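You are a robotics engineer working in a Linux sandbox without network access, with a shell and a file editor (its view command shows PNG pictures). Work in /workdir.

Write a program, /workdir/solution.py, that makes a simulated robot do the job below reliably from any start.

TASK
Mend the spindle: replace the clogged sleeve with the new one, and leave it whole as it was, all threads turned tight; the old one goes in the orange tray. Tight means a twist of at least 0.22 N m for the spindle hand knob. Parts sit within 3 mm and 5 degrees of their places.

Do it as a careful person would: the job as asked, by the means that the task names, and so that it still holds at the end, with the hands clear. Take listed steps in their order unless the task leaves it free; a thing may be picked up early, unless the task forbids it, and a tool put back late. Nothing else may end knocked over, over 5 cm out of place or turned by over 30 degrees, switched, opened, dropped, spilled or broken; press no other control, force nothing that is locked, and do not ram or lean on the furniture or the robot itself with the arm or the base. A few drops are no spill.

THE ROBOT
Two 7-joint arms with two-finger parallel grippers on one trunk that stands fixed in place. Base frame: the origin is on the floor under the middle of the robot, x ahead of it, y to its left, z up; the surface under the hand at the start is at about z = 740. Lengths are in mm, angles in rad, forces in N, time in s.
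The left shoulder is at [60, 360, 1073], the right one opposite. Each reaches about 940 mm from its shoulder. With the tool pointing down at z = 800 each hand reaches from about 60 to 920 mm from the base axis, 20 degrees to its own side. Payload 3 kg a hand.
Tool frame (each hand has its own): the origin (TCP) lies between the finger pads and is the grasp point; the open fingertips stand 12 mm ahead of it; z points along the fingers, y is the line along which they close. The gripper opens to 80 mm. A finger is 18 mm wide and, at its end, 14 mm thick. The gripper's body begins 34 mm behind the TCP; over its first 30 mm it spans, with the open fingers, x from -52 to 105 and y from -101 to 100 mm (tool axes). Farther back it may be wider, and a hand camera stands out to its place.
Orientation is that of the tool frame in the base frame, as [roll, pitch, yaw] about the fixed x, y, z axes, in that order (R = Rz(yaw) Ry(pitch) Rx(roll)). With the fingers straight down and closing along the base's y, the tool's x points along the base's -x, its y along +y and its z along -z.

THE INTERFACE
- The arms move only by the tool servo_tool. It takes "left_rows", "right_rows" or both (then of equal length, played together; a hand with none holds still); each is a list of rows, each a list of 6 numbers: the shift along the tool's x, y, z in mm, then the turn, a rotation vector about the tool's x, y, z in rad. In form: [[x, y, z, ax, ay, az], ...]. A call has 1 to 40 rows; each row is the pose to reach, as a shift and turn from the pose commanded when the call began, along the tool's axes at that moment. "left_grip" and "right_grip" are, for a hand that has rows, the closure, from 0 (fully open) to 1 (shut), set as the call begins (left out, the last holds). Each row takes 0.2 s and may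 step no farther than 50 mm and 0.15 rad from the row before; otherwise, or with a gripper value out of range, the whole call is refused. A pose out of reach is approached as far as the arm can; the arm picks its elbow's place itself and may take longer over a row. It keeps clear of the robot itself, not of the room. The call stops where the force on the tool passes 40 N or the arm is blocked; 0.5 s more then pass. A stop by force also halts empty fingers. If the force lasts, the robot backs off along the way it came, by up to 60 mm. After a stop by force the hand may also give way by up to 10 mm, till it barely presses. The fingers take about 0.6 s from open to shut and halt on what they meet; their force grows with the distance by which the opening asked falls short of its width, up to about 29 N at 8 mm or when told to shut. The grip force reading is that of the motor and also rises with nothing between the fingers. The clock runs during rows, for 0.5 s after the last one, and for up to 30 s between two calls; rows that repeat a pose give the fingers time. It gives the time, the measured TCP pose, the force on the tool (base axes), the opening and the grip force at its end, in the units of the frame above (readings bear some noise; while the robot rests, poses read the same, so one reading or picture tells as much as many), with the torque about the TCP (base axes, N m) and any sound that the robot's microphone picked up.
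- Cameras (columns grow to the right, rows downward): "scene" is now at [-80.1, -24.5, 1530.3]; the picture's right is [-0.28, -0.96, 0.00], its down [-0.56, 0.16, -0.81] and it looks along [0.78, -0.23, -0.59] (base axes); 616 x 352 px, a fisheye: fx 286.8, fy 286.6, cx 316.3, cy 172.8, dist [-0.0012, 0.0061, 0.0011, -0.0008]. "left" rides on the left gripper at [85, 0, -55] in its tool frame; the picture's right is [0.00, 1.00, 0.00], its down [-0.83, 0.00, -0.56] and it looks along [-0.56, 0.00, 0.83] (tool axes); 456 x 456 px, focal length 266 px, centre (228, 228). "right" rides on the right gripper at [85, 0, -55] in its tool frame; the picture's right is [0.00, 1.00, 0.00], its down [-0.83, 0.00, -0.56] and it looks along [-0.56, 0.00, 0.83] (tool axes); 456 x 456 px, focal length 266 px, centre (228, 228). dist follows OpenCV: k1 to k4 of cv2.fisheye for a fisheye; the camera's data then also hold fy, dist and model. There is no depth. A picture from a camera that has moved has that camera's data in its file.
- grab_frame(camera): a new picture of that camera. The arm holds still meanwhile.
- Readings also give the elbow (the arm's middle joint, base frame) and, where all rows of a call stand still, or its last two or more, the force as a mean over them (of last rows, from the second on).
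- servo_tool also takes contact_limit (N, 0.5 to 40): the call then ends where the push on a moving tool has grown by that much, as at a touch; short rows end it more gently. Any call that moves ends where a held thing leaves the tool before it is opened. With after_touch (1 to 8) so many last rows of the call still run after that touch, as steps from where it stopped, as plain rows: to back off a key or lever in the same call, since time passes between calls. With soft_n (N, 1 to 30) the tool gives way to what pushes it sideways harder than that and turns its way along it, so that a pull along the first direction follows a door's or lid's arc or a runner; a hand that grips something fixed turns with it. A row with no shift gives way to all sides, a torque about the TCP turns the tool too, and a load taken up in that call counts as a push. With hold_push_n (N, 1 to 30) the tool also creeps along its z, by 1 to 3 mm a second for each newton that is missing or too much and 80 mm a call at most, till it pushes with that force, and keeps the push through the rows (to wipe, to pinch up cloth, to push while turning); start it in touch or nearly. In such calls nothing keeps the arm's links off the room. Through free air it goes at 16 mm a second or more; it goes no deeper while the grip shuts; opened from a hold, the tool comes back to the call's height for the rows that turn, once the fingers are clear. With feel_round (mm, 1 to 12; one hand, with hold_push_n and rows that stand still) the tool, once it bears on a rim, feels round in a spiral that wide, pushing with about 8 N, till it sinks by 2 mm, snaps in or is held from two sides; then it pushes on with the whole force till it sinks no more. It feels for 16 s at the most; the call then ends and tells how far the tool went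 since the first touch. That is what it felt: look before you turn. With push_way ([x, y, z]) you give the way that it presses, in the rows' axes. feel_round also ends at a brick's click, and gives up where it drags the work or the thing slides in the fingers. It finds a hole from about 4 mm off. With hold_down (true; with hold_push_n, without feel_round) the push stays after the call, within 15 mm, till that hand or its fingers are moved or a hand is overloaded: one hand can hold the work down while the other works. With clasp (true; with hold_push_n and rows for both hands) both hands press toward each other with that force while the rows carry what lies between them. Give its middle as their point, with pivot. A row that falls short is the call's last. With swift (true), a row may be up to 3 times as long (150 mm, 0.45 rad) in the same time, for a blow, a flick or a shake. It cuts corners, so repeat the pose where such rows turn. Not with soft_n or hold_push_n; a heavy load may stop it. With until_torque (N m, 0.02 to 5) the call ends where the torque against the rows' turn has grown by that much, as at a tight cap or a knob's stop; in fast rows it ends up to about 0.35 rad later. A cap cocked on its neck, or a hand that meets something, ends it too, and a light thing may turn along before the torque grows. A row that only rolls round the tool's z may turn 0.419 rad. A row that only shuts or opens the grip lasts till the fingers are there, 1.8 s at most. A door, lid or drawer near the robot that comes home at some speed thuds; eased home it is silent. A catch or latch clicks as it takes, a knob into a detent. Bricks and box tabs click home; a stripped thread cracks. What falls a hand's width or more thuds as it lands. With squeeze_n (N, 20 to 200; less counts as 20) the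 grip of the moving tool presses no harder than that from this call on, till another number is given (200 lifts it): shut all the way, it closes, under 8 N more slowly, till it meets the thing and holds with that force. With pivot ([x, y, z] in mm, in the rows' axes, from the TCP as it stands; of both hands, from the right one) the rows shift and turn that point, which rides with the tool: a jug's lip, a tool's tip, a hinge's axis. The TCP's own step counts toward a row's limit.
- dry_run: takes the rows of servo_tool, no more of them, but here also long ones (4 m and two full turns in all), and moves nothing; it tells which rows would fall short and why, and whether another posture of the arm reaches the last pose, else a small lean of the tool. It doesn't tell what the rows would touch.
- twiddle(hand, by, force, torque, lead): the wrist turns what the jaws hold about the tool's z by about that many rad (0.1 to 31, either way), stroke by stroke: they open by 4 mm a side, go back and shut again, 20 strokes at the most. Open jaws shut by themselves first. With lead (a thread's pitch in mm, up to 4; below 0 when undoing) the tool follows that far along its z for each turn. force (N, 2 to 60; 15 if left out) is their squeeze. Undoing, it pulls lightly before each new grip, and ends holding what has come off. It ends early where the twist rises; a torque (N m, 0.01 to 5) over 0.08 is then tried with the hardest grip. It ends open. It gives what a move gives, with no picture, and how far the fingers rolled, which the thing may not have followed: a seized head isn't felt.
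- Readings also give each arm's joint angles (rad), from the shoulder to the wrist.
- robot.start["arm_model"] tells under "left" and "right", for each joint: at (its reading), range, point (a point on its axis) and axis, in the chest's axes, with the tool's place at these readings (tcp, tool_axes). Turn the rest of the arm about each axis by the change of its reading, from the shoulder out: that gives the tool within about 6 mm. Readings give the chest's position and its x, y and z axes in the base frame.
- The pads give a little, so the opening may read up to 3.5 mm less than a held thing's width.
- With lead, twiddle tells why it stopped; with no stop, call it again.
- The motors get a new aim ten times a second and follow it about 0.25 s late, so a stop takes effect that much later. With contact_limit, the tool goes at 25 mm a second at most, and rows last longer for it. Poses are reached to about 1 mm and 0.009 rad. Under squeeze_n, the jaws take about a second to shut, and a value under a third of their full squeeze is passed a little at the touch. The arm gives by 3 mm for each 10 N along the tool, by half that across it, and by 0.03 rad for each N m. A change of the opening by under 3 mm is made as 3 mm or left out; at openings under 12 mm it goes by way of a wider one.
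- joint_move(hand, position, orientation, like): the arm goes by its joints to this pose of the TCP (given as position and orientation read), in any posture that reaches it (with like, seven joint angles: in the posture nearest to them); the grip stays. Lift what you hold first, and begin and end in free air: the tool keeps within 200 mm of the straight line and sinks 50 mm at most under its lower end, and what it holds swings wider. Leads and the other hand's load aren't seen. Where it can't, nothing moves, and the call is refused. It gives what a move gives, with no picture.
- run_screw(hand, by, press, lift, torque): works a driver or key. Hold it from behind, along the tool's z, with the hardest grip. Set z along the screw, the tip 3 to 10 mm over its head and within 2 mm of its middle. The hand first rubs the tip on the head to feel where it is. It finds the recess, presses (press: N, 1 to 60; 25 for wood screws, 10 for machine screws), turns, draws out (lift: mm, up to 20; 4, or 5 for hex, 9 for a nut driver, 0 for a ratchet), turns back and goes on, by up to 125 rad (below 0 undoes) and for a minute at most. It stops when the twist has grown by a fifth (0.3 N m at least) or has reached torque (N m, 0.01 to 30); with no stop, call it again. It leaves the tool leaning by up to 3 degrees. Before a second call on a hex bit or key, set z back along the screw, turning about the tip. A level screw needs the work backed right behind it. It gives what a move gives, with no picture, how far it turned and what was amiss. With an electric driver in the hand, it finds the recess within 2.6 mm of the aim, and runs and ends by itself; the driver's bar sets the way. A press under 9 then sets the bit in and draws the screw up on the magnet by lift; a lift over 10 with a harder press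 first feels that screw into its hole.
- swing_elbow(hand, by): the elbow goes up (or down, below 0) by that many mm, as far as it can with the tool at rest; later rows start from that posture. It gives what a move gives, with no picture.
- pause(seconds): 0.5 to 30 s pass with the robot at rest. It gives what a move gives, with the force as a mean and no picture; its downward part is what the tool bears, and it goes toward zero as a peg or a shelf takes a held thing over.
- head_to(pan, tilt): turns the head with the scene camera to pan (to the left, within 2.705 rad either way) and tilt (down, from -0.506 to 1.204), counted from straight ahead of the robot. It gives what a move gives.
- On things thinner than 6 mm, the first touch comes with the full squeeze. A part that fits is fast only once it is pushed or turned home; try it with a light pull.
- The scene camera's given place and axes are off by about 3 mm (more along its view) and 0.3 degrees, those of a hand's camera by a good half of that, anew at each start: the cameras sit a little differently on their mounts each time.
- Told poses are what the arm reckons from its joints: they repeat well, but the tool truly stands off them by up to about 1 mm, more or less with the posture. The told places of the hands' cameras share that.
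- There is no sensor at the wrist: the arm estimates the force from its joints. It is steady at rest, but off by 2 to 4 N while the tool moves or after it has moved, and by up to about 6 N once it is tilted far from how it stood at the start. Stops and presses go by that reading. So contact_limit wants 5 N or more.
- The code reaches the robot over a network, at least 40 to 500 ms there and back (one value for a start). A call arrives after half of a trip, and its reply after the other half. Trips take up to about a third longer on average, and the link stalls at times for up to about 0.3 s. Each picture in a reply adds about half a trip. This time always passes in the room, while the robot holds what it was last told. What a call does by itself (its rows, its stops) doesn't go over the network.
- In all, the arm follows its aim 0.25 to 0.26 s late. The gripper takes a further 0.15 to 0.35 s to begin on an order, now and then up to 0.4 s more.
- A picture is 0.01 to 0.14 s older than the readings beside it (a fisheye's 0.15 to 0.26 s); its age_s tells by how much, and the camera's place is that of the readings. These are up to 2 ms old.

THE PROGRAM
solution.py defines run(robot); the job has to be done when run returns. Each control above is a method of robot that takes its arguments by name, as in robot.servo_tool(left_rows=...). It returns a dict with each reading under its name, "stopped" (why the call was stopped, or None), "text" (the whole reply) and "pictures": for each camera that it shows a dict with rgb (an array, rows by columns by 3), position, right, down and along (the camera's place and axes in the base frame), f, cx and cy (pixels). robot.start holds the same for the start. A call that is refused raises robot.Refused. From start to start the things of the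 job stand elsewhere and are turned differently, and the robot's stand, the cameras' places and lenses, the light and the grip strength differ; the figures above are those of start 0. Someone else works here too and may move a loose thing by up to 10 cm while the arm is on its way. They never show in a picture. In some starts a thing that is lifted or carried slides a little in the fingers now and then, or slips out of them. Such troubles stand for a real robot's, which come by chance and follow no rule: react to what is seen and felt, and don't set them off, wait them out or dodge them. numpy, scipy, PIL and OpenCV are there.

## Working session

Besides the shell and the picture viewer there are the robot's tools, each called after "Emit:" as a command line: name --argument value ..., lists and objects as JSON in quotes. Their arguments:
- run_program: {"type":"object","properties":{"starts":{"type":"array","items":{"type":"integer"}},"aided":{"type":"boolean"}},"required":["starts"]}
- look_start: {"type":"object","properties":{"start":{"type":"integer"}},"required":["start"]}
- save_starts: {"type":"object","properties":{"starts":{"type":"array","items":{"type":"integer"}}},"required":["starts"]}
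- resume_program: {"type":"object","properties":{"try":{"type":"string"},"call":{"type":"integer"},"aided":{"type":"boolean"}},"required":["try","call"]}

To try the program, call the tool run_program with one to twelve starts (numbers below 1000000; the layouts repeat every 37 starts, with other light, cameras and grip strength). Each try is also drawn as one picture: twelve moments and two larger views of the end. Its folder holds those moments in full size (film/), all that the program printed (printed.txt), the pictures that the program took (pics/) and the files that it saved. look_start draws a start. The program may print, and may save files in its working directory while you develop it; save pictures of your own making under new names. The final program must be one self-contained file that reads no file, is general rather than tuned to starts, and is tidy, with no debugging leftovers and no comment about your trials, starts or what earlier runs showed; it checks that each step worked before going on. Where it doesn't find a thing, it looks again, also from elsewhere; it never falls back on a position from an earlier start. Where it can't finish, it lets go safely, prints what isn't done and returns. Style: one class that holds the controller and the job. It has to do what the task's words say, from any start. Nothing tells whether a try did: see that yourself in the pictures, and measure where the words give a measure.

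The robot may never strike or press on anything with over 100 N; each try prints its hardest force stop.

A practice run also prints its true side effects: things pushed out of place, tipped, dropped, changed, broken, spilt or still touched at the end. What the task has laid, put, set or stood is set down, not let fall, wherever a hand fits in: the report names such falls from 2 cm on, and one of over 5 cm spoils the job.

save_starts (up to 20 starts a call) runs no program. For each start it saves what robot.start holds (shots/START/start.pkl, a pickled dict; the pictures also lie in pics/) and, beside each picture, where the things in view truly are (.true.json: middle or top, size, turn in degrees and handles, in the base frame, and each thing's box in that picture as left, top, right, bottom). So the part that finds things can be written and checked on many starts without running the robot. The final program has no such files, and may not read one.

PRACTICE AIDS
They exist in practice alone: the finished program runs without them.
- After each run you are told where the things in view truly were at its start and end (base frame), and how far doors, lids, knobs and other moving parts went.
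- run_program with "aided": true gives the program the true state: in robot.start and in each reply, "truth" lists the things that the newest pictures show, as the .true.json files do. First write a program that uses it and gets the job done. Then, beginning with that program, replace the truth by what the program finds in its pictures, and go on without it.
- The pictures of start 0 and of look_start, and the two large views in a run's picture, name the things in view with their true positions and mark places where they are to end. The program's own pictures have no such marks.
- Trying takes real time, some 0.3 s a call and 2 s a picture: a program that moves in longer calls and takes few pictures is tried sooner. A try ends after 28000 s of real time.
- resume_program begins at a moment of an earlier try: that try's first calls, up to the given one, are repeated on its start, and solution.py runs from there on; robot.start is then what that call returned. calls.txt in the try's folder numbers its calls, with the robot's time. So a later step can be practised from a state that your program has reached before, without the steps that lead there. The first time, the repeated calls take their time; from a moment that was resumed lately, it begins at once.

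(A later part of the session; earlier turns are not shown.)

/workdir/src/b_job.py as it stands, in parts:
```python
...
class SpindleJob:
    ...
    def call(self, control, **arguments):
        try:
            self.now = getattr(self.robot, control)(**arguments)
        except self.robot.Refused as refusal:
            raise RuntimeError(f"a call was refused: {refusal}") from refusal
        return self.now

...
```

```bash
cd /workdir && sed -n 430,900p src/b_job.py; cat src/c_debug.py; cat build.sh
```

```text
                        rating = merit(hand, pose @ end @ hold, cloud, 80) - 0.3 * height
                        options.append((rating + 0.3 * holds[0][0], inverse(hold), pose @ end))
        return max(options, key=lambda option: option[0])

    def best_setting(self, hand, name, grip, seat, without=(), count=12):
        """The best turn in which to stand a part with this grip on a seat, as (merit, part's pose)."""
        cloud = self.cloud([name, *without], hand)
        poses = [seat @ yawed(turn) for turn in np.arange(count) * 2 * np.pi / count]
        return max(((merit(hand, pose @ inverse(grip), cloud, 80), pose) for pose in poses),
                   key=lambda option: option[0])

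    def best_spot(self, name, grip, taker):
        """Where on the table to stand a part so that the hand `taker` can take it again."""
        radius = SHAPES[name]["radius"]
        cells = np.argwhere(self.free[::2, ::2] > radius + 12) * 2
        spots, on_mat = GRID[tuple(cells.T)], self.mat[tuple(cells.T)] > radius + 8
        cloud = self.cloud([name, "parked hand"])
        room = cdist(spots, cloud[cloud[:, 2] < TABLE + 70, :2]).min(1) - radius
        away = np.linalg.norm(spots - self.places["stand"][:2, 3], axis=1)
        liking = (25 if name == "flange" else 10) * on_mat + 0.3 * np.minimum(room, 50) - 0.12 * away
        for hand in (self.hand, taker):
            liking[np.linalg.norm(spots - shoulder(hand)[:2], axis=1) > 880] = -np.inf
        if name in ("knob", "collar", "flange"):
            liking += 8 * np.clip(HANDS[self.main] * spots[:, 1] / 100, -1, 1)
        liking[(room < 22) | (away < 95 + radius)] = -np.inf
        if "leaflet" in self.places:
            liking[apply(inverse(self.places["leaflet"]), np.c_[spots, away])[:, 1] > -96] -= 60
        best = (-np.inf, None)
        for k in np.argsort(-liking)[:400]:
            if liking[k] + 58 < best[0] or liking[k] == -np.inf:
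                break
            rating, pose = self.best_setting(self.hand, name, grip, frame((*spots[k], TABLE)), count=6)
            if rating > 0 and rating + liking[k] > best[0]:
                rating = min(rating, self.best_grip(taker, name, pose, True)[0])
                if rating > 0 and rating + liking[k] > best[0]:
                    best = (rating + liking[k], pose)
        if best[1] is None:
            raise RuntimeError(f"there is no room to stand the {name}")
        return best[1]

    def tray_seat(self):
        return raised(self.places["tray"], 4)

    def tray_hand(self):
        grip = inverse(tool_on_part(*GRIPS["old sleeve"][:2], 0))
        ratings = {hand: self.best_setting(hand, "old sleeve", grip, self.tray_seat(), ["tray"])[0]
                   + 12 * (hand == self.main) for hand in HANDS}
        return max(ratings, key=ratings.get)

    # ------------------------------------------------------------ taking and setting down

    def take(self, hand, name, exact):
        """Grip a part on the spindle or the table, and lift it clear."""
        self.use(hand)
        mounted = name in self.stack
        spindle = ["stand", *self.stack] if mounted else []
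        for _ in range(4):
            rating, grip, self.places[name] = self.best_grip(hand, name, self.places[name], exact, spindle)
            if rating < 0:
                raise RuntimeError(f"the {name} cannot be reached")
            pose = self.places[name]
            way = pose[:3, 2] if pose[2, 2] > 0.8 else np.array([0, 0, 1.0])
            rise = max(30, TABLE + SHAFT_TOP + 25 - (pose @ inverse(grip))[2, 3]) if mounted else 55
            self.travel(within_reach(hand, frame(rise * way) @ pose @ inverse(grip)), 80)
            view = self.look()
            if (self.sight_spindle(view) if mounted else self.sight_part(name, view)) < 4:
                break
        if mounted and self.sight_seated(name, view) is None:
            raise RuntimeError(f"the {name} is not on the spindle")
        tool = self.places[name] @ inverse(grip)
        if mounted:
            tool[:2, 3] = self.places["stand"][:2, 3]
        self.settle(frame(min(rise, 25) * way) @ tool)
        self.glide(tool, 5, contact_limit=9)
        if np.linalg.norm(self.pose()[:3, 3] - tool[:3, 3]) > 3:
            raise RuntimeError(f"the fingers met something above the {name}")
        self.settle(tool)
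        self.close_on(name, mounted)
        if mounted and name == "knob":
            self.unscrew()
        lift = TABLE + SHAFT_TOP + 12 - (self.pose() @ self.grip)[2, 3] if mounted else 25
        if mounted:
            self.stack.remove(name)
        if not self.glide(frame(lift * way) @ self.aims[hand], 5):
            raise RuntimeError(f"the {name} does not come free")

    def close_on(self, name, mounted):
        """Shut the jaws on a part and measure how it sits in them."""
        self.jaws(0)
        width = self.reading("grip_width")
        if abs(width - GRIPS[name][2]) > 3 and (mounted or width < 0.5 * GRIPS[name][2]):
            raise RuntimeError(f"the jaws did not get the {name}")
        tool, pose = self.pose(), self.places[name]
        grip = inverse(tool) @ pose
        grip[1, 3] -= apply(grip, [0, 0, GRIPS[name][0]])[1]
        self.held, self.grip, self.grip_bias = name, grip, np.eye(4)
        view = self.look(at_load=True)
        if mounted or is_standing(pose):
            level = frame(tool[:3, 3])
            motion = fit_edges([view], [(name, tool @ grip)], self.bodies(), level, (1, 1, 0, 0, 0, 0))[1]
            self.grip = inverse(tool) @ motion @ tool @ grip
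            self.grip_bias = self.sight_load(view)[1] @ inverse(self.grip)
        else:
            self.grip = self.sight_load(view)[1]

    def let_go(self, pose):
        """Open the jaws, leaving the held part at this pose, and rise clear of it."""
        name = self.held
        self.jaws(min(80, GRIPS[name][2] + 24))
        self.places[name] = pose
        top = TABLE + SHAFT_TOP + 25 if name in self.stack else 0
        self.glide(within_reach(self.hand, raised(self.aims[self.hand], max(45, top - self.pose()[2, 3]))), 12)

    def set_down(self, pose):
        """Lower the held part from just above this pose till it stands, and let go."""
        self.glide(raised(pose @ inverse(self.grip), 6), 5, contact_limit=8)
        self.glide(raised(pose @ inverse(self.grip), -1.5), 1.5, contact_limit=6)
        if (self.pose() @ self.grip)[2, 3] > pose[2, 3] + 6:
            raise RuntimeError(f"something is in the way of the {self.held}")
        name = self.held
        self.let_go(pose)
        self.sight_part(name, self.look())

    def put_aside(self, taker):
        """Stand the held part on a free spot of the table."""
        name = self.held
        self.check_load()
        for _ in range(3):
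            pose = self.best_spot(name, self.grip, taker)
            self.travel(raised(pose @ inverse(self.grip), 30))
            view = self.look()
            around = apply(pose, ring(SHAPES[name]["radius"] + 6, 0, 24))[None]
            (mat, seen), (bare, _) = (colour_share([view], colour, around) for colour in ("mat", "white"))
            if np.sum(seen * (mat + bare < 0.3)) < 0.5 * seen.sum() + 1:
                break
            self.free[np.linalg.norm(GRID - pose[:2, 3], axis=-1) < 60] = 0
        self.check_load()
        self.set_down(pose)

    def put_in_tray(self):
        name = self.held
        self.check_load()
        for height in (130, 130, 130):
            before = self.places["tray"]
            pose = self.best_setting(self.hand, name, self.grip, self.tray_seat(), ["tray"])[1]
            self.travel(within_reach(self.hand, raised(pose @ inverse(self.grip), height)))
            found = self.likely_places("tray", [self.look()])
            if not found:
                raise RuntimeError("the tray is not where it was")
            self.places["tray"] = found[0]
            if np.linalg.norm(found[0][:3, 3] - before[:3, 3]) < 20:
                break
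        rating, pose = self.best_setting(self.hand, name, self.grip, self.tray_seat(), ["tray"])
        if rating < 0:
            raise RuntimeError("the tray is out of this hand's reach")
        self.travel(raised(pose @ inverse(self.grip), 45))
        self.check_load()
        self.set_down(pose)

    def in_tray(self, name):
        middle = apply(inverse(self.places["tray"]), middle_of(name, self.places[name])[:3, 3])
        return bool(np.all(np.abs(middle) < (45, 55, 42)))

    # ------------------------------------------------------------ work on the spindle

    def over_shaft(self, turn, height):
        """Tool pose that holds the part upright on the spindle's axis, its foot at this height."""
        return frame((*self.places["stand"][:2, 3], TABLE + height), (0, 0, turn)) @ inverse(self.grip)

    def foot_height(self):
        return (self.pose() @ self.grip)[2, 3] - TABLE

    def line_up(self, turn, height):
        """Hold the part over the shaft, checking both by eye."""
        for _ in range(4):
            self.settle(self.over_shaft(turn, height))
            slid = self.check_load()
            if self.sight_spindle(self.look()) < 1.0 and not slid:
                break
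        self.settle(self.over_shaft(turn, height))

    def bring_over_shaft(self, twist=None):
        """Carry the held part over the shaft. Returns the turn about the axis in which it is held."""
        self.check_load()
        stand = frame(self.places["stand"][:3, 3])
        pose = self.best_setting(self.hand, self.held, self.grip, raised(stand, SEATS[self.held]),
                                 ["stand", *self.stack], 24)[1]
        turn = np.arctan2(pose[1, 0], pose[0, 0])
        if twist is not None:
            turn += middle_yaw(self.hand, stand[:3, 3]) + twist - split_pose(self.hand, pose @ inverse(self.grip))[5]
        self.travel(self.over_shaft(turn, SHAFT_TOP + 25))
        self.check_load()
        self.sight_spindle(self.look(), 14)
        self.line_up(turn, SHAFT_TOP + 5)
        return turn

    def slip_on(self):
        """Put the held sleeve, flange or collar on the spindle, down to its seat."""
        name = self.held
        entry = DRUM_TOP if "sleeve" in name else SHAFT_TOP
        seat = SEATS[name]
        if "sleeve" in name:
            seat = max(seat, SLEEVE_STOP - apply(inverse(self.grip), [0, 0, 0])[2])
        turn = self.bring_over_shaft()
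        for attempt in range(5):
            if attempt or entry < SHAFT_TOP:
                self.glide(self.over_shaft(turn, entry + 5), 5, contact_limit=10)
                self.line_up(turn, entry + 5)
            self.glide(self.over_shaft(turn, entry - 6), 1.2, contact_limit=6)
            if self.foot_height() > entry - 4 and attempt:
                self.feel_in()
            if self.foot_height() < entry - 3.5:
                break
        else:
            raise RuntimeError(f"the {name} does not go on")
        for limit in (7, 10, 14):
            if self.glide(self.over_shaft(turn, seat - 0.8), 3, contact_limit=limit) or self.foot_height() < seat + 2:
                break
        if self.foot_height() > seat + 12:
            raise RuntimeError(f"the {name} sticks on the way down")
        self.stack.append(name)
        self.let_go(raised(self.places["stand"], SEATS[name]))
        view = self.look()
        self.sight_spindle(view)
        rise = self.sight_seated(name, view)
        if rise is None or abs(rise) > 2.5:
            raise RuntimeError(f"the {name} is not on its seat")

    def feel_in(self):
        """Let the held part feel round for the shaft or drum that it rests on."""
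        down = self.pose()[:3, :3].T @ [0, 0, -1]
        self.servo([np.zeros(6)] * 2, hold_push_n=6, feel_round=4, push_way=down.tolist())
        self.aims[self.hand] = self.pose()

    def turn_knob(self, angle, step, **options):
        """Turn the held knob about the spindle's axis, following the thread. True unless stopped."""
        aim = self.aims[self.hand]
        axis = frame((*self.places["stand"][:2, 3], 0))
        count = int(np.ceil(abs(angle) / step))
        done = 0
        while done < count:
            angles = np.arange(1, min(40, count - done) + 1) * angle / count
            aim, rows = self.aims[self.hand], []
            for part in angles:
                rise = 0.0 if "hold_push_n" in options else part * PITCH / (2 * np.pi)
                if step > 0.15:
                    rows.append(np.array([0, 0, -rise, 0, 0, -part]))
                else:
                    goal = raised(axis @ yawed(part) @ inverse(axis) @ aim, rise)
                    rows.append(np.r_[(inverse(aim) @ goal)[:3, 3], part * aim[2, :3]])
            if not self.servo(rows, **options):
                return False
            done += len(angles)
        return True

    def regrip_knob(self, twist):
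        """Let go of the knob on its thread, roll to about this twist and grip it again.

        Returns the knob's height over its seat.
        """
        self.jaws(58)
        angle = SIXTH * np.trunc((twist - self.twist()) / SIXTH + 0.04 * np.sign(twist))
        self.places["knob"] = frame((*self.places["stand"][:2, 3], TABLE + self.foot_height())) @ yawed(
            split_pose(self.hand, self.pose())[5] - np.pi / 2)
        if angle:
            count = int(abs(angle) / 0.4) + 1
            self.servo([np.array([0, 0, 0, 0, 0, -angle * k / count]) for k in range(1, count + 1)])
        view = self.look()
        self.sight_spindle(view, 3)
        rise = self.sight_seated("knob", view)
        if rise is None:
            raise RuntimeError("the knob is not on the shaft")
        knob = self.places["knob"].copy()
        knob[:2, 3] = self.places["stand"][:2, 3]
        holds = [tool_on_part(*GRIPS["knob"][:2], spin) for spin in np.arange(6) * SIXTH]
        hold = max(holds, key=lambda hold: (knob @ hold)[:3, 0] @ self.pose()[:3, 0])
        self.settle(knob @ hold)
        self.jaws(0)
        if abs(self.reading("grip_width") - GRIPS["knob"][2]) > 3:
            raise RuntimeError("the jaws did not get the knob")
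        self.held, self.grip = "knob", inverse(self.pose()) @ knob
        return rise

    def knob_is_free(self):
        """Pull lightly: a knob on its thread holds the hand back."""
        rest, height, load = self.aims[self.hand], self.pose()[2, 3], self.reading("force")[2]
        self.glide(raised(rest, 3.5), 1.8)
        risen, pull = self.pose()[2, 3] - height, load - self.reading("force")[2]
        free = risen - 0.3 * pull > 1.0
        if not free:
            self.glide(rest, 3.5)
        return free

    def unscrew(self):
        """Undo the held knob till it is off its thread. The first turn presses the stand down."""
        rise = self.regrip_knob(-ROLL_RANGE)
        if rise < 0.7:
            self.tight_height = SEATS["knob"] + rise
            level = self.aims[self.hand][2, 3]
            self.turn_knob(SIXTH, 0.1, hold_push_n=15)
            self.aims[self.hand] = self.pose()
            self.glide(raised(self.pose(), level + PITCH / 6 - self.pose()[2, 3]), 3)
        highest, idle = rise, 0
        for _ in range(20):
            self.turn_knob(ROLL_RANGE - self.twist(), 0.4)
            if rise > 4 and self.knob_is_free():
                self.grip_bias = np.eye(4)
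                self.grip_bias = self.sight_load(self.look(at_load=True))[1] @ inverse(self.grip)
                return
            rise = self.regrip_knob(-ROLL_RANGE)
            highest, idle = max(highest, rise), (idle + 1) * (rise < highest + 0.4)
            if idle > 2:
                break
        raise RuntimeError("the knob does not come off")

    def start_thread(self):
        """Set the held knob on the shaft and turn it till its thread has caught."""
        for attempt in range(5):
            turn = self.bring_over_shaft(ROLL_RANGE)
            self.glide(self.over_shaft(turn, SHAFT_TOP - 3.5), 1.0, contact_limit=6)
            if attempt and self.foot_height() > SHAFT_TOP - 1.2:
                self.feel_in()
            self.turn_knob(-2 * ROLL_RANGE, 0.14, hold_push_n=5)
            self.aims[self.hand] = self.pose()
            self.glide(raised(self.pose(), 0.3 * max(0, self.reading("force")[2])), 2)
            if not self.knob_is_free():
                self.stack.append("knob")
                return
            self.glide(raised(self.aims[self.hand], 20), 5)
        raise RuntimeError("the knob's thread does not catch")

    def tighten(self):
        """Run the knob down its thread and twist it home."""
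        lowest, idle = np.inf, 0
        for _ in range(20):
            left = (self.regrip_knob(ROLL_RANGE) + SEATS["knob"] - self.tight_height) / PITCH * 2 * np.pi
            lowest, idle = min(lowest, left), (idle + 1) * (left > lowest - 1.5)
            if idle > 3:
                break
            quick = min(left - 3.5, self.twist() + ROLL_RANGE)
            if quick > 0.3:
                self.turn_knob(-quick, 0.4)
            while self.twist() + ROLL_RANGE > 0.8:
                if self.turn_knob(0.6 - ROLL_RANGE - self.twist(), 0.07, until_torque=0.4):
                    break
                if self.twist_home():
                    self.let_go(self.pose() @ self.grip)
                    return
        raise RuntimeError("the knob does not get tight")

    def twist_home(self):
        """Turn on in small steps while the twist grows. True once it is well over what is asked."""
        twists = []
        while self.twist() + ROLL_RANGE > 0.05:
            self.turn_knob(-0.04, 0.1, hold_push_n=8)
            twists.append(self.reading("ft_torque")[2])
            if len(twists) >= 4 and np.mean(twists[-4:]) > 0.55:
                return True
            if len(twists) >= 7 and np.mean(twists[-4:]) < 0.25:
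                break
        self.aims[self.hand] = self.pose()
        self.glide(raised(self.pose(), 0.3 * max(0, self.reading("force")[2])), 2)
        return False

    # ------------------------------------------------------------ the steps

    def fetch(self, name, hand, exact):
        """Get a loose part into a hand, by way of a better spot if it cannot be taken where it is."""
        for _ in range(3):
            pose = self.places[name]
            direct = self.best_grip(hand, name, pose, exact)[0]
            rating, helper = max((self.best_grip(other, name, pose, False)[0], other) for other in HANDS)
            if direct > min(25, max(0, rating - 10)):
                break
            self.take(helper, name, False)
            self.put_aside(hand)
        self.take(hand, name, exact)

    def remove(self, name):
        if name in self.stack:
            self.take(self.main, name, True)
            self.put_aside(self.main)

    def scrap(self, name):
        if name in self.stack:
            self.take(self.main, name, True)
            if self.tray_hand() != self.main:
                self.put_aside(self.tray_hand())
        if not self.held and not self.in_tray(name):
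            self.fetch(name, self.tray_hand(), False)
        if self.held:
            self.put_in_tray()

    def mount(self, name):
        if name not in self.stack:
            if name == "new sleeve" and not is_standing(self.places[name]) or self.places[name][2, 2] == 2:
                self.search(name)
            self.fetch(name, self.main, True)
            if name == "knob":
                self.start_thread()
            else:
                self.slip_on()
        if name == "knob":
            self.tighten()

    def recover(self, name):
        raise LookupError("no recovery")

    def run(self):
        steps = [(self.remove, "knob"), (self.remove, "collar"), (self.remove, "flange"),
                 (self.scrap, "old sleeve"), (self.mount, "new sleeve"), (self.mount, "flange"),
                 (self.mount, "collar"), (self.mount, "knob")]
        for self.hand in HANDS:
            self.glide(raised(self.pose(), max(0, 1130 - self.pose()[2, 3])))
            self.glide(parking_pose(self.hand))
        self.find_things()
        self.places["new sleeve"] = raised(self.places["new sleeve"], 11)
        self.calibrate()
        for step, name in steps:
            step(name)
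        self.travel(parking_pose(self.hand))


def run(robot):
    SpindleJob(robot).run()


import pickle as _pk, time as _time, traceback as _tb, functools as _ft
_TN={'stand':'sanding spindle stand','old sleeve':'clogged sleeve','new sleeve':'new sleeve','flange':'top flange','collar':'brass spacing collar','knob':'spindle hand knob','tray':'orange tray','leaflet':'spindle leaflet'}
_LOG=open('log.txt','w'); _D={'n':0,'depth':0,'job':None}; _VIEWS=[]; _CALLS=[]
np.set_printoptions(precision=2,suppress=True,linewidth=250)
def _w(*a): _LOG.write('  '*_D['depth']+' '.join(str(x) for x in a)+'\n'); _LOG.flush()
def _short(x):
    if isinstance(x,np.ndarray) and x.shape==(4,4): return 'T'+str(np.round(x[:3,3],1))+str(np.round(x[:3,2],3))
    if isinstance(x,dict): return 'view'
    if isinstance(x,(tuple,list)): return '('+','.join(_short(y) for y in x[:4])+')'
    if isinstance(x,(float,np.floating)): return '%.2f'%x
    return str(x)
def _trace(name):
    f=getattr(SpindleJob,name)
    @_ft.wraps(f)
    def g(s,*a,**k):
        _w('>',name,*[_short(x) for x in a],k or ''); _D['depth']+=1
        try: r=f(s,*a,**k)
        except Exception as e:
            _D['depth']-=1; _w('!',name,repr(e)); raise
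        _D['depth']-=1
        if r is not None: _w('<',name,_short(r))
        return r
    setattr(SpindleJob,name,g)
for _n in [n for n in vars(SpindleJob) if not n.startswith('_') and n not in ('reading','pose','twist','call','servo','glide','cloud','look','bodies','best_grip','best_setting','tray_seat','over_shaft','foot_height','jaws','use','move_spindle','run','settle','tray_hand')]: _trace(_n)
_call=SpindleJob.call
def _c(s,control,**a):
    _D['job']=s; r=_call(s,control,**a); _D['n']+=1; h=s.hand
    o={k:v for k,v in a.items() if not k.endswith('rows')}; rows=a.get(h+'_rows')
    known=('t:','left_','right_','chest','head pan','left joints','right joints','stops so far','stopped in')
    extra=' | '.join(l[:260] for l in r['text'].split('\n') if l and not l.startswith(known))
    if control!='grab_frame':
        _w('#%d t%.0f'%(_D['n'],r['t']),h[0],control if rows is None else '%dr'%len(rows),o or '',r[h+'_position'],'tw %.2f'%s.twist(),'F',r[h+'_force'],'Tz',r[h+'_ft_torque'][2],'w',r[h+'_grip_width'],('STOP '+r['stopped'][:120]) if r['stopped'] else '',extra)
    _CALLS.append((_D['n'],h,r[h+'_joint angles'],r[h+'_position'],r[h+'_orientation'],r[h+'_elbow']))
    return r
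SpindleJob.call=_c
_look=SpindleJob.look
def _l(s,camera=None,at_load=False):
    v=_look(s,camera,at_load); T={t['name']:t for t in s.now.get('truth',[])}
    msg=''
    for n,tn in _TN.items():
        if tn in T and n in SHAPES and (n in s.places or n==s.held):
            P=s.pose()@s.grip if n==s.held else s.places[n]; hh={'knob':13.5,'stand':60}.get(n,SHAPES[n]['height']/2)
            e=apply(P,[0,0,hh])-T[tn]['centre']
            if np.linalg.norm(e)>2 or n==s.held or T[tn].get('tilt') or n=='stand': msg+=' %s e%s tilt%s yaw%s;'%(n,np.round(e,1),T[tn].get('tilt'),T[tn].get('yaw'))
    _w('#%d look'%_D['n'],camera or s.hand,msg)
    _VIEWS.append(dict(n=_D['n'],cam=camera or s.hand,mount=s.mounts[camera or s.hand],tool=s.pose(),w=float(s.reading('grip_width')),places=dict(s.places),stack=list(s.stack),held=s.held,grip=s.grip,bias=s.grip_bias,truth=T,white=s.whites[camera or s.hand],at_load=at_load))
    return v
SpindleJob.look=_l
_fit=fit_edges
def fit_edges(views,bodies,others,pivot,freedom,*a,**k):
    r=_fit(views,bodies,others,pivot,freedom,*a,**k)
    _w('fit',[b[0] for b in bodies],'q %.2f'%r[0],as_row(inverse(pivot)@r[1]@pivot)*[1,1,1,57.3,57.3,57.3],(as_row(r[2])*[1,1,1,1e3,1e3,1e3]) if a else '')
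    return r
_run=run
def run(robot):
    t0=_time.process_time()
    try: _run(robot)
    except Exception as e:
        _w(_tb.format_exc()); print('FAILED',repr(e)[:200])
    print('cpu %.0f'%(_time.process_time()-t0))
    _pk.dump(dict(views=_VIEWS,calls=_CALLS,model=robot.start.get('arm_model')),open('log.pkl','wb'))
#!/bin/bash
cd /workdir
if [ "$1" = final ]; then cat src/a_head.py src/b_job.py > solution.py; else cat src/a_head.py src/b_job.py src/c_debug.py $1 > solution.py; fi
cat src/a_head.py src/b_job.py > core.py
python -m py_compile solution.py && wc -l core.py
```

```bash
cd /workdir && ls runs | tail -8; cat runs/016_start2/log.txt | tail -30; cat runs/016_start2/calls.txt | cut -c1-300; cat lib_explore.py | head -80
```

```text
015_start60
015_start62
015_start70
015_start73
016_start1
016_start2
016_start45
016_start73
    try: _run(robot)
         ~~~~^^^^^^^
  File "solution.py", line 1402, in run
    SpindleJob(robot).run()
    ~~~~~~~~~~~~~~~~~~~~~^^
  File "solution.py", line 1393, in run
    self.find_things()
    ~~~~~~~~~~~~~~~~^^
  File "solution.py", line 1421, in g
    try: r=f(s,*a,**k)
           ~^^^^^^^^^^
  File "solution.py", line 734, in find_things
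    views += self.survey(stations)
             ~~~~~~~~~~~^^^^^^^^^^
  File "solution.py", line 1421, in g
    try: r=f(s,*a,**k)
           ~^^^^^^^^^^
  File "solution.py", line 713, in survey
    views.append(self.look())
                 ~~~~~~~~~^^
  File "solution.py", line 1442, in _l
    v=_look(s,camera,at_load); T={t['name']:t for t in s.now.get('truth',[])}
  File "solution.py", line 683, in look
    picture = self.call("grab_frame", camera=camera)["pictures"][camera]
              ~~~~~~~~~^^^^^^^^^^^^^^^^^^^^^^^^^^^^^
  File "solution.py", line 1437, in _c
    _CALLS.append((_D['n'],h,r[h+'_joint angles'],r[h+'_position'],r[h+'_orientation'],r[h+'_elbow']))
                             ~^^^^^^^^^^^^^^^^^^^
KeyError: 'right_joint angles'

1 0.9 s servo_tool
2 3.8 s servo_tool
3 4.9 s servo_tool
4 7.4 s servo_tool
5 10.2 s servo_tool
6 10.6 s grab_frame
import numpy as np, pickle
from scipy.spatial.transform import Rotation as Rot
DOWN=np.array([[-1.,0,0],[0,1,0],[0,0,-1]])
CAMP=np.array([85.,0,-55]); 
CAMR=np.array([[0,1,0],[-0.8275,0,-0.5615],[-0.5615,0,0.8275]]).T
def Rz(a): return Rot.from_rotvec([0,0,a]).as_matrix()
def Ry(a): return Rot.from_rotvec([0,a,0]).as_matrix()
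SG={'left':-1,'right':1}
class X:
    def __init__(s,robot):
        s.r=robot; s.st=robot.start; s.n=0
    def pose(s,h):
        return np.array(s.st[h+'_position'],float),Rot.from_euler('xyz',s.st[h+'_orientation']).as_matrix()
    def midyaw(s,h,p):
        return np.arctan2(p[1]+360*SG[h],p[0]-60)+0.785*SG[h]
    def split(s,h,p,R):
        z=R[:,2]; ax=np.cross([0,0,-1.],z); n=np.linalg.norm(ax)
        tilt=ax/n*np.arctan2(n,-z[2]) if n>1e-9 else np.zeros(3)
        M=Rot.from_rotvec(-tilt).as_matrix()@R@DOWN.T
        y=np.arctan2(M[1,0],M[0,0]); m=s.midyaw(h,p)
        return tilt,m+(y-m+np.pi)%(2*np.pi)-np.pi
    def yaw(s,h): return s.split(h,*s.pose(h))[1]
    def show(s,h,tag):
        st=s.st
        t,y=s.split(h,*s.pose(h))
        print(tag,h[0],st[h+'_position'],'tilt',np.round(t[:2],3),'yaw %.3f'%y,(st['stopped'] or '')[:90],'F',st[h+'_force'],'T',st[h+'_ft_torque'],'w',st[h+'_grip_width'],st[h+'_finger_force'],'t',st['t'])
        known=('t:','left_','right_','chest','head pan','left joints','right joints','stops so far','stopped in')
        for l in st['text'].split('\n'):
            if not l.startswith(known): print('     >>',l[:400])
    def call(s,name,**k):
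        s.st=getattr(s.r,name)(**k); 
        if 'hand' in k: s.show(k['hand'],name+str(k))
        return s.st
    def rows(s,h,rows,grip=None,tag='rows',**k):
        a={h+'_rows':[[float(v) for v in r] for r in rows]}
        if grip is not None:a[h+'_grip']=grip
        s.call('servo_tool',**a,**k)
        s.show(h,tag+(' g%.2f'%grip if grip is not None else ''))
        return s.st
    def move(s,h,p=None,R=None,step=40,rstep=0.14,grip=None,hold=1,**k):
        p0,R0=s.pose(h)
        if R is None:R=R0
        if p is None:p=p0
        p=np.array(p,float)
        t0,y0=s.split(h,p0,R0); t1,y1=s.split(h,p,R)
        n=max(1,int(np.ceil(max(np.linalg.norm(p-p0)/step,np.hypot(np.linalg.norm(t1-t0),y1-y0)/rstep))))
        n=min(n,40-hold)
        rows=[]
        for i in range(1,n+1):
            f=i/n; Ri=Rot.from_rotvec(t0+(t1-t0)*f).as_matrix()@Rz(y0+(y1-y0)*f)@DOWN
            rows.append(list(R0.T@(p-p0)*f)+list(Rot.from_matrix(R0.T@Ri).as_rotvec()))
        rows+=[rows[-1]]*hold
        return s.rows(h,rows,grip,'move '+str(np.round(p,1)),**k)
    def roll(s,h,ang,dz=0,step=0.41,grip=None,**k):
        # ang about +z (base), dz upward
        n=max(1,int(np.ceil(abs(ang)/step)))
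        return s.rows(h,[[0,0,-dz*i/n,0,0,-ang*i/n] for i in range(1,n+1)],grip,'roll %.2f'%ang,**k)
    def grip(s,h,g,**k):
        s.rows(h,[[0]*6],g,'grip',**k)
    def pic(s,c):
        r=s.r.grab_frame(camera=c); s.last=r; return r['pictures'][c]
    def truth(s,c,names=None):
        s.pic(c)
        T={t['name']:t for t in s.last.get('truth',[])}
        for n,t in T.items():
            if names and any(k in n for k in names): print('      truth',n,t.get('centre'),t.get('yaw'),t.get('tilt'),t.get('foot_top_z'))
        return T
    def lookpose(s,target,dist,yaw,pitchdown):
        R=Rz(yaw)@Ry(pitchdown-np.arctan2(0.8275,0.5615))@DOWN
        al=R@CAMR[:,2]
        c=np.array(target)-al*dist
        return c-R@CAMP,R
```

```bash
cd /workdir && python - <<'E'
import re
s=open('src/b_job.py').read()
s=s.replace("self.now = getattr(self.robot, control)(**arguments)","self.now = {**self.now, **getattr(self.robot, control)(**arguments)}")
open('src/b_job.py','w').write(s)
E
./build.sh
```

```text
1402 core.py
```

Emit:
run_program --starts '[2,1,45,73]' --aided true

```text
start 2: the program ran to its end; ended at 485 s after 290 calls; force stops 0; side effects: sleeve new broken; sleeve new is still touched; picture: runs/017_start2/film.png
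truly, at the start (base frame, mm): sanding spindle stand middle [592.0, -48.0, 800.0], turned -140.0 degrees; new sleeve middle [674.0, 287.0, 773.0], turned 124.0 degrees; top flange middle [592.0, -48.0, 827.0], turned -140.0 degrees; brass spacing collar middle [592.0, -48.0, 842.0], turned -140.0 degrees; spindle hand knob middle [592.0, -48.0, 863.0], turned -140.0 degrees; clogged sleeve middle [592.0, -48.0, 791.0], turned -140.0 degrees; scrap tray top [604.0, -359.0, 744.0], turned -75.0 degrees; orange tray middle [604.0, -359.0, 757.0], turned -75.0 degrees; sleeve board middle [600.0, 240.0, 745.0], turned -90.0 degrees
truly, at the end (base frame, mm): sanding spindle stand middle [592.0, -48.0, 800.0], turned -140.0 degrees; new sleeve middle [592.0, -50.0, 848.0], turned 64.0 degrees; top flange middle [411.0, -180.0, 747.0], turned -172.0 degrees; brass spacing collar middle [420.0, -80.0, 747.0], turned 120.0 degrees; spindle hand knob middle [516.0, -172.0, 753.0], turned -120.0 degrees; clogged sleeve middle [600.0, -357.0, 771.0], turned -166.0 degrees; scrap tray top [604.0, -359.0, 744.0], turned -75.0 degrees; spindle leaflet middle [833.0, -135.0, 873.0], turned -87.0 degrees; sleeve board middle [600.0, 240.0, 745.0], turned -90.0 degrees; orange tray middle [604.0, -359.0, 757.0], turned -75.0 degrees
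FAILED RuntimeError('the new sleeve sticks on the way down')
cpu 13

start 1: the program ran to its end; ended at 300 s after 203 calls; force stops 0; side effects: sleeve worn broken; picture: runs/017_start1/film.png
truly, at the start (base frame, mm): sanding spindle stand middle [801.0, -53.0, 800.0], turned 87.0 degrees; new sleeve middle [680.0, -293.0, 775.0], turned 20.0 degrees; top flange middle [801.0, -53.0, 827.0], turned 87.0 degrees; brass spacing collar middle [801.0, -53.0, 842.0], turned 87.0 degrees; spindle hand knob middle [801.0, -53.0, 863.0], turned 87.0 degrees; clogged sleeve middle [801.0, -53.0, 791.0], turned 87.0 degrees; scrap tray top [817.0, 285.0, 744.0], turned 80.0 degrees; spindle leaflet middle [540.0, 26.0, 873.0], turned 91.0 degrees; sleeve board middle [748.0, -268.0, 745.0], turned 94.0 degrees; blue cloth middle [427.0, 408.0, 759.0], its own corners [[473.0, 361.0, 741.0], [516.0, 432.0, 759.0], [334.0, 451.0, 741.0], [337.0, 307.0, 741.0]], 27% lying open; orange tray middle [817.0, 285.0, 757.0], turned 80.0 degrees
truly, at the end (base frame, mm): sanding spindle stand middle [799.0, -56.0, 800.0], turned 90.0 degrees; new sleeve middle [680.0, -293.0, 775.0], turned 20.0 degrees; top flange middle [822.0, -346.0, 747.0], turned 172.0 degrees; spindle hand knob middle [820.0, -185.0, 753.0], turned -180.0 degrees; clogged sleeve middle [439.0, -122.0, 770.0], turned 123.0 degrees; scrap tray top [817.0, 285.0, 744.0], turned 80.0 degrees; spindle leaflet middle [541.0, 25.0, 873.0], turned 91.0 degrees; sleeve board middle [748.0, -268.0, 745.0], turned 94.0 degrees; blue cloth middle [427.0, 408.0, 759.0], its own corners [[473.0, 361.0, 741.0], [516.0, 432.0, 759.0], [334.0, 451.0, 741.0], [337.0, 307.0, 741.0]], 27%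 lying open
FAILED RuntimeError('the old sleeve is not where it was')
cpu 17

start 45: the program ran to its end; ended at 384 s after 213 calls; force stops 0; side effects: sleeve worn broken; sleeve new broken; sleeve new is still touched; picture: runs/017_start45/film.png
truly, at the start (base frame, mm): sanding spindle stand middle [703.0, 72.0, 800.0], turned 74.0 degrees; new sleeve middle [677.0, -170.0, 778.0], turned 89.0 degrees; top flange middle [703.0, 72.0, 827.0], turned 74.0 degrees; brass spacing collar middle [703.0, 72.0, 842.0], turned 74.0 degrees; spindle hand knob middle [703.0, 72.0, 863.0], turned 74.0 degrees; clogged sleeve middle [703.0, 72.0, 791.0], turned 74.0 degrees; scrap tray top [701.0, 329.0, 744.0], turned 114.0 degrees; spindle leaflet middle [436.0, 147.0, 873.0], turned 102.0 degrees; orange tray middle [701.0, 329.0, 757.0], turned 114.0 degrees; blue cloth middle [377.0, 508.0, 759.0], its own corners [[423.0, 461.0, 741.0], [466.0, 532.0, 759.0], [284.0, 551.0, 741.0], [287.0, 407.0, 741.0]], 27% lying open; sleeve board middle [677.0, -170.0, 745.0], turned 89.0 degrees
truly, at the end (base frame, mm): sanding spindle stand middle [702.0, 74.0, 800.0], turned 74.0 degrees; new sleeve middle [676.0, -171.0, 803.0], turned 94.0 degrees; top flange middle [720.0, 199.0, 747.0], turned 60.0 degrees; brass spacing collar middle [630.0, 182.0, 747.0], turned 60.0 degrees; spindle hand knob middle [804.0, 153.0, 753.0], turned 60.0 degrees; clogged sleeve middle [697.0, 332.0, 771.0], turned 140.0 degrees; scrap tray top [701.0, 329.0, 744.0], turned 114.0 degrees; sleeve board middle [677.0, -170.0, 745.0], turned 89.0 degrees; blue cloth middle [377.0, 508.0, 759.0], its own corners [[423.0, 461.0, 741.0], [466.0, 532.0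, 759.0], [284.0, 551.0, 741.0], [287.0, 407.0, 741.0]], 27% lying open; spindle leaflet middle [436.0, 147.0, 873.0], turned 102.0 degrees
FAILED RuntimeError('the new sleeve does not sit in the fingers as it should')
cpu 13

start 73: the program ran to its end; ended at 294 s after 203 calls; force stops 0; side effects: none; picture: runs/017_start73/film.png
truly, at the start (base frame, mm): sanding spindle stand middle [630.0, 76.0, 800.0], turned -89.0 degrees; new sleeve middle [700.0, 240.0, 778.0], turned -90.0 degrees; top flange middle [630.0, 76.0, 827.0], turned -89.0 degrees; brass spacing collar middle [630.0, 76.0, 842.0], turned -89.0 degrees; spindle hand knob middle [630.0, 76.0, 863.0], turned -89.0 degrees; clogged sleeve middle [630.0, 76.0, 791.0], turned -89.0 degrees; scrap tray top [645.0, -289.0, 744.0], turned -101.0 degrees; sleeve board middle [700.0, 240.0, 745.0], turned -90.0 degrees; orange tray middle [645.0, -289.0, 757.0], turned -101.0 degrees
truly, at the end (base frame, mm): sanding spindle stand middle [627.0, 77.0, 800.0], turned -91.0 degrees; new sleeve middle [700.0, 240.0, 778.0], turned -90.0 degrees; top flange middle [512.0, -10.0, 747.0], turned 9.0 degrees; brass spacing collar middle [429.0, 99.0, 747.0], turned 0.0 degrees; spindle hand knob middle [506.0, 152.0, 753.0], turned 0.0 degrees; clogged sleeve middle [600.0, -128.0, 767.0], turned 179.0 degrees; scrap tray top [645.0, -289.0, 744.0], turned -101.0 degrees; orange tray middle [645.0, -289.0, 757.0], turned -101.0 degrees; spindle leaflet middle [900.0, 15.0, 873.0], turned -86.0 degrees; sleeve board middle [700.0, 240.0, 745.0], turned -90.0 degrees
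FAILED RuntimeError('the old sleeve is not where it was')
cpu 9
```

```bash
cd /workdir && cut -c1-220 runs/017_start2/log.txt | sed -n 1,140p
```

```text
#1 t1 l 1r  [538.9, 234.2, 1130.1] tw 1.04 F [0.7, -0.6, -0.2] Tz -0.12 w 79.9  
#2 t4 l 10r  [400.4, 540.5, 1130.2] tw 0.30 F [1.1, -0.3, -1.3] Tz 0.1 w 79.9  
#3 t5 r 1r  [524.6, -309.2, 1130.4] tw -0.89 F [1.4, 1.7, 0.0] Tz -0.07 w 79.9  
#4 t7 r 8r  [399.8, -540.6, 1130.5] tw -0.30 F [2.1, 2.2, 0.8] Tz 0.1 w 79.9  
> find_things 
  > survey ((600,200,0.00),(640,200,3.14)) 
    > travel T[ 600. -200. 1130.][ 0.  0. -1.] 80 
      #5 t10 r 10r {'right_grip': 0.0} [599.3, -199.3, 1130.4] tw -1.08 F [-0.1, 0.1, 0.6] Tz 0.13 w 79.9  
    #6 look right 
    > travel T[ 640. -200. 1130.][ 0.  0. -1.] 80 
      #7 t16 r 20r {'right_grip': 0.0} [633.2, -200.5, 1130.4] tw 1.56 F [0.5, 1.5, 0.1] Tz 0.08 w 79.9  
      #8 t17 r 4r {'right_grip': 0.0} [639.7, -200.2, 1130.1] tw 2.09 F [0.5, 2.4, 0.3] Tz -0.15 w 79.9  
    #9 look right 
    > travel T[ 400. -540. 1130.][ 0.  0. -1.] 
      #10 t23 r 20r  [440.3, -483.4, 1130.5] tw 0.05 F [1.2, 2.5, 1.2] Tz 0.01 w 79.9  
      #11 t24 r 4r  [399.6, -540.6, 1130.6] tw -0.30 F [1.2, 2.3, 1.5] Tz 0.11 w 79.9  
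    > travel T[ 600.  200. 1130.][ 0.  0. -1.] 80 
      #12 t28 l 10r {'left_grip': 0.0} [600.1, 200.9, 1130.7] tw 1.07 F [0.0, -1.1, -0.8] Tz 0.0 w 79.9  
    #13 look left 
    > travel T[ 640.  200. 1130.][ 0.  0. -1.] 80 
      #14 t34 l 20r {'left_grip': 0.0} [633.2, 200.0, 1129.4] tw -1.56 F [-0.7, -0.7, -0.7] Tz -0.01 w 79.9  
      #15 t36 l 4r {'left_grip': 0.0} [640.1, 200.2, 1129.8] tw -2.09 F [0.3, -2.0, -1.2] Tz -0.21 w 79.9  
    #16 look left 
    > travel T[ 400.  540. 1130.][ 0.  0. -1.] 
      #17 t42 l 20r  [440.4, 483.7, 1130.0] tw -0.05 F [1.2, 0.2, -1.4] Tz -0.06 w 79.9  
      #18 t43 l 4r  [400.1, 540.7, 1130.0] tw 0.30 F [0.1, -1.6, -0.8] Tz -0.17 w 79.9  
    #19 t45 l head_to {'pan': 0.0, 'tilt': 0.85} [400.2, 540.3, 1129.8] tw 0.29 F [1.0, -1.7, -0.6] Tz -0.12 w 79.9  
    #20 look scene 
  < survey (view,view,view,view)
  > likely_places leaflet (view,view,view,view) 
  < likely_places (T[ 835. -135.  740.][0. 0. 1.])
  > likely_places stand (view,view,view,view) 
  < likely_places (T[590. -50. 740.][0. 0. 1.])
  > likely_places tray (view,view,view,view) 
  < likely_places (T[ 605. -365.  740.][0. 0. 1.])
  > likely_places new sleeve (view,view,view,view) 
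  < likely_places (T[665. 280. 740.][0. 0. 1.])
> calibrate 
  > travel T[ 400.  540. 1130.][ 0.  0. -1.] 
  > travel T[590. -50. 930.][ 0.  0. -1.] 80 
    #21 t51 r 16r {'right_grip': 0.0} [589.3, -50.9, 930.2] tw 0.80 F [0.9, 1.0, 0.0] Tz 0.06 w 79.9  
  #22 look right  stand e[-2. -2.  0.] tilt0 yaw-140.0; old sleeve e[-2.  -2.   0.5] tilt0 yaw-140.0; new sleeve e[-9.  -7.   5.5] tilt15 yaw124.0; flange e[-2.  -2.  -0.4] tilt0 yaw-140.0; collar e[-2.  -2.  -0.6] tilt0
  > spindle_in view 20 
  < spindle_in True
  > travel T[590. -50. 930.][ 0.  0. -1.] 80 
    #23 t56 r 12r {'right_grip': 0.0} [589.6, -50.2, 930.4] tw 2.30 F [0.7, 1.6, 1.5] Tz 0.11 w 79.9  
  #24 look right  stand e[-2. -2.  0.] tilt0 yaw-140.0; old sleeve e[-2.  -2.   0.5] tilt0 yaw-140.0; new sleeve e[-9.  -7.   5.5] tilt15 yaw124.0; flange e[-2.  -2.  -0.4] tilt0 yaw-140.0; collar e[-2.  -2.  -0.6] tilt0
  > travel T[590. -50. 930.][ 0.  0. -1.] 80 
    #25 t61 r 20r {'right_grip': 0.0} [590.0, -49.6, 929.9] tw -0.40 F [-0.5, 1.4, 2.3] Tz 0.14 w 79.9  
    #26 t62 r 3r {'right_grip': 0.0} [589.7, -49.8, 929.7] tw -0.80 F [0.6, 1.1, 0.2] Tz 0.01 w 79.9  
  #27 look right  stand e[-2. -2.  0.] tilt0 yaw-140.0; old sleeve e[-2.  -2.   0.5] tilt0 yaw-140.0; new sleeve e[-9.  -7.   5.5] tilt15 yaw124.0; flange e[-2.  -2.  -0.4] tilt0 yaw-140.0; collar e[-2.  -2.  -0.6] tilt0
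  > travel T[590. -50. 930.][ 0.  0. -1.] 80 
    #28 t66 r 12r {'right_grip': 0.0} [589.6, -49.9, 930.1] tw -2.30 F [0.5, 0.8, 1.0] Tz 0.0 w 79.9  
  #29 look right  stand e[-2. -2.  0.] tilt0 yaw-140.0; old sleeve e[-2.  -2.   0.5] tilt0 yaw-140.0; new sleeve e[-9.  -7.   5.5] tilt15 yaw124.0; flange e[-2.  -2.  -0.4] tilt0 yaw-140.0; collar e[-2.  -2.  -0.6] tilt0
  > travel T[590. -50. 902.][ 0.  0. -1.] 80 
    #30 t68 r 1r {'right_grip': 0.0} [589.5, -49.9, 902.9] tw -2.30 F [1.1, 0.2, 0.7] Tz 0.07 w 79.9  
  #31 look right  stand e[-2. -2.  0.] tilt0 yaw-140.0; old sleeve e[-2.  -2.   0.5] tilt0 yaw-140.0; new sleeve e[-9.  -7.   5.5] tilt15 yaw124.0; flange e[-2.  -2.  -0.4] tilt0 yaw-140.0; collar e[-2.  -2.  -0.6] tilt0
  > travel T[590. -50. 902.][ 0.  0. -1.] 80 
    #32 t73 r 20r {'right_grip': 0.0} [589.0, -50.1, 901.6] tw 0.40 F [1.1, 0.4, 3.4] Tz 0.13 w 79.9  
    #33 t75 r 3r {'right_grip': 0.0} [588.8, -50.2, 901.6] tw 0.81 F [0.5, 0.8, 1.1] Tz 0.13 w 79.9  
  #34 look right  stand e[-2. -2.  0.] tilt0 yaw-140.0; old sleeve e[-2.  -2.   0.5] tilt0 yaw-140.0; new sleeve e[-9.  -7.   5.5] tilt15 yaw124.0; flange e[-2.  -2.  -0.4] tilt0 yaw-140.0; collar e[-2.  -2.  -0.6] tilt0
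  > fit_mount (view,view,view,view) 
    fit ['stand', 'old sleeve', 'flange', 'collar', 'knob'] q 0.81 [-0.22  0.36  0.    0.    0.    0.06] [-0.08 -0.39  2.98  1.14  0.79  0.44]
  < fit_mount True
> remove knob 
  > take right knob True 
    > travel T[592.  -48.1 901.5][ 0.  0. -1.] 80 
      #35 t79 r 7r {'right_grip': 0.0} [591.0, -48.1, 901.9] tw -0.10 F [2.2, 1.8, 0.9] Tz 0.14 w 79.9  
    #36 look right  stand e[-0.  -0.1  0. ] tilt0 yaw-140.0; new sleeve e[-9.  -7.   5.5] tilt15 yaw124.0;
    > sight_spindle view 
      fit ['stand', 'old sleeve', 'flange', 'collar', 'knob'] q 0.82 [-0.03  0.11  0.    0.    0.   -0.  ] 
    < sight_spindle 0.12
    > sight_seated knob view 
      fit ['knob'] q 0.82 [-0.01  0.02  0.1   0.    0.   -0.01] 
    < sight_seated 0.10
    #37 t80 r 1r  [591.3, -47.8, 896.7] tw -0.10 F [1.9, 1.3, 2.6] Tz 0.12 w 79.9  
    #38 t82 r 1r  [591.3, -47.8, 896.7] tw -0.10 F [1.9, 1.3, 2.7] Tz 0.1 w 79.9  
    #39 t83 r 1r  [592.0, -48.0, 896.5] tw -0.09 F [1.3, 1.1, 2.8] Tz 0.09 w 79.9  
    #40 t84 r 1r  [592.4, -48.7, 896.7] tw -0.09 F [1.0, 1.6, 2.7] Tz 0.09 w 79.9  
    #41 t85 r 1r  [591.1, -47.9, 896.4] tw -0.10 F [1.4, 3.2, 2.2] Tz -0.04 w 79.9  
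    #42 t87 r 6r {'contact_limit': 9} [591.4, -48.1, 871.2] tw -0.09 F [0.3, 0.6, 2.5] Tz 0.04 w 79.9  
    #43 t88 r 1r  [591.4, -48.0, 871.4] tw -0.09 F [0.4, 0.6, 2.4] Tz 0.01 w 79.9  
    #44 t89 r 1r  [591.4, -48.0, 871.4] tw -0.08 F [0.8, 0.9, 2.3] Tz 0.12 w 79.9  
    > close_on knob True 
      #45 t91 r 1r {'right_grip': 1.0} [591.9, -47.8, 871.6] tw -0.08 F [-0.2, -0.9, 3.6] Tz 0.12 w 36.7  
      #46 look right  stand e[-0.1 -0.1  0. ] tilt0 yaw-140.0; new sleeve e[-9.  -7.   5.5] tilt15 yaw124.0; knob e[-0.2 -0.  -0.4] tilt0 yaw-140.0;
      fit ['knob'] q 0.65 [-0.02  0.17  0.    0.    0.    0.  ] 
      > sight_load view 
        fit ['knob'] q 0.66 [-0.48  0.04  0.37 -0.   -0.45  0.  ] 
      < sight_load (0.66,T[-0.5  0.  22.9][ 0.01  0.   -1.  ])
    > unscrew 
      > regrip_knob -2.65 
        #47 t93 r 1r {'right_grip': 0.275} [591.9, -47.8, 871.7] tw -0.09 F [0.7, 0.4, 1.4] Tz 0.16 w 58.0  
        #48 t95 r 6r  [591.4, -47.9, 871.6] tw -2.19 F [0.0, 0.9, 1.1] Tz 0.03 w 58.0  
        #49 look right  stand e[-0.1 -0.1  0. ] tilt0 yaw-140.0; new sleeve e[-9.  -7.   5.5] tilt15 yaw124.0;
        > sight_spindle view 3 
          fit ['stand', 'old sleeve', 'flange', 'collar', 'knob'] q 0.73 [-0.08 -0.02  0.    0.    0.    0.  ] 
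        < sight_spindle 0.08
        > sight_seated knob view 
          fit ['knob'] q 0.73 [ 0.03 -0.06 -0.07  0.    0.   -0.41] 
        < sight_seated 0.13
        #50 t97 r 1r  [591.5, -48.1, 871.5] tw -2.19 F [0.2, 1.0, 0.6] Tz 0.15 w 58.0  
        #51 t99 r 1r {'right_grip': 1.0} [591.7, -48.1, 871.5] tw -2.19 F [1.9, 1.7, 0.9] Tz 0.02 w 36.7  
      < regrip_knob 0.13
      > turn_knob 1.05 0.10 {'hold_push_n': 15}
        #52 t102 r 11r {'hold_push_n': 15} [591.6, -48.2, 871.8] tw -1.14 F [-3.4, -4.1, 16.8] Tz -0.04 w 36.7  
      < turn_knob True
      #53 t103 r 1r  [591.6, -48.2, 871.8] tw -1.14 F [-3.3, -4.3, 16.8] Tz -0.03 w 36.7  
      > turn_knob 3.79 0.40 
        #54 t106 r 10r  [592.2, -47.9, 872.8] tw 2.64 F [-5.9, -1.7, 16.6] Tz 0.24 w 36.7  
      < turn_knob True
      > regrip_knob -2.65 
        #55 t108 r 1r {'right_grip': 0.275} [592.2, -47.9, 872.8] tw 2.64 F [-0.6, 1.1, 0.5] Tz 0.22 w 58.0  
        #56 t111 r 14r  [591.5, -47.9, 865.2] tw -2.60 F [1.0, 0.6, 0.9] Tz 0.17 w 58.0  
        #57 look right  stand e[-0.2 -0.1  0. ] tilt0 yaw-140.0; new sleeve e[-9.  -7.   5.5] tilt15 yaw124.0;
        > sight_spindle view 3 
          fit ['stand', 'old sleeve', 'flange', 'collar', 'knob'] q 0.73 [ 0.32  0.15  0.    0.    0.   -0.  ] 
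        < sight_spindle 0.35
        > sight_seated knob view 
          fit ['knob'] q 0.70 [ 0.03 -0.02 -0.04  0.    0.   -0.04] 
        < sight_seated 1.40
        #58 t113 r 1r  [592.7, -48.2, 872.5] tw -2.59 F [0.2, 1.3, -0.8] Tz 0.06 w 58.0  
        #59 t114 r 1r  [591.6, -48.1, 872.7] tw -2.59 F [0.3, 1.3, -0.5] Tz 0.03 w 58.0  
        #60 t116 r 1r {'right_grip': 1.0} [591.6, -47.2, 872.6] tw -2.59 F [-0.7, 1.0, 0.3] Tz 0.15 w 36.7  
      < regrip_knob 1.40
      > turn_knob 5.24 0.40 
        #61 t120 r 14r  [592.3, -47.2, 874.2] tw 2.66 F [3.1, 0.9, -0.1] Tz 0.11 w 36.7  
      < turn_knob True
      > regrip_knob -2.65 
        #62 t122 r 1r {'right_grip': 0.275} [591.3, -47.4, 874.4] tw 2.65 F [1.5, 1.3, 0.8] Tz 0.06 w 58.0  
        #63 t125 r 14r  [592.0, -47.4, 874.2] tw -2.59 F [1.0, 1.1, -1.1] Tz 0.18 w 58.0  
        #64 look right  stand e[-0.   0.2  0. ] tilt0 yaw-140.0; new sleeve e[-9.  -7.   5.5] tilt15 yaw124.0;
        > sight_spindle view 3 
          fit ['stand', 'old sleeve', 'flange', 'collar', 'knob'] q 0.68 [-0.23 -0.24  0.    0.    0.   -0.  ] 
        < sight_spindle 0.33
        > sight_seated knob view 
          fit ['knob'] q 0.70 [ 0.05  0.02 -0.7   0.    0.    0.34] 
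        < sight_seated 2.49
        #65 t127 r 1r  [591.9, -47.3, 874.3] tw -2.58 F [1.4, 0.8, -1.1] Tz 0.17 w 58.0  
        #66 t128 r 1r  [591.9, -48.7, 874.1] tw -2.58 F [1.4, 1.3, -1.1] Tz 0.23 w 58.0  
```

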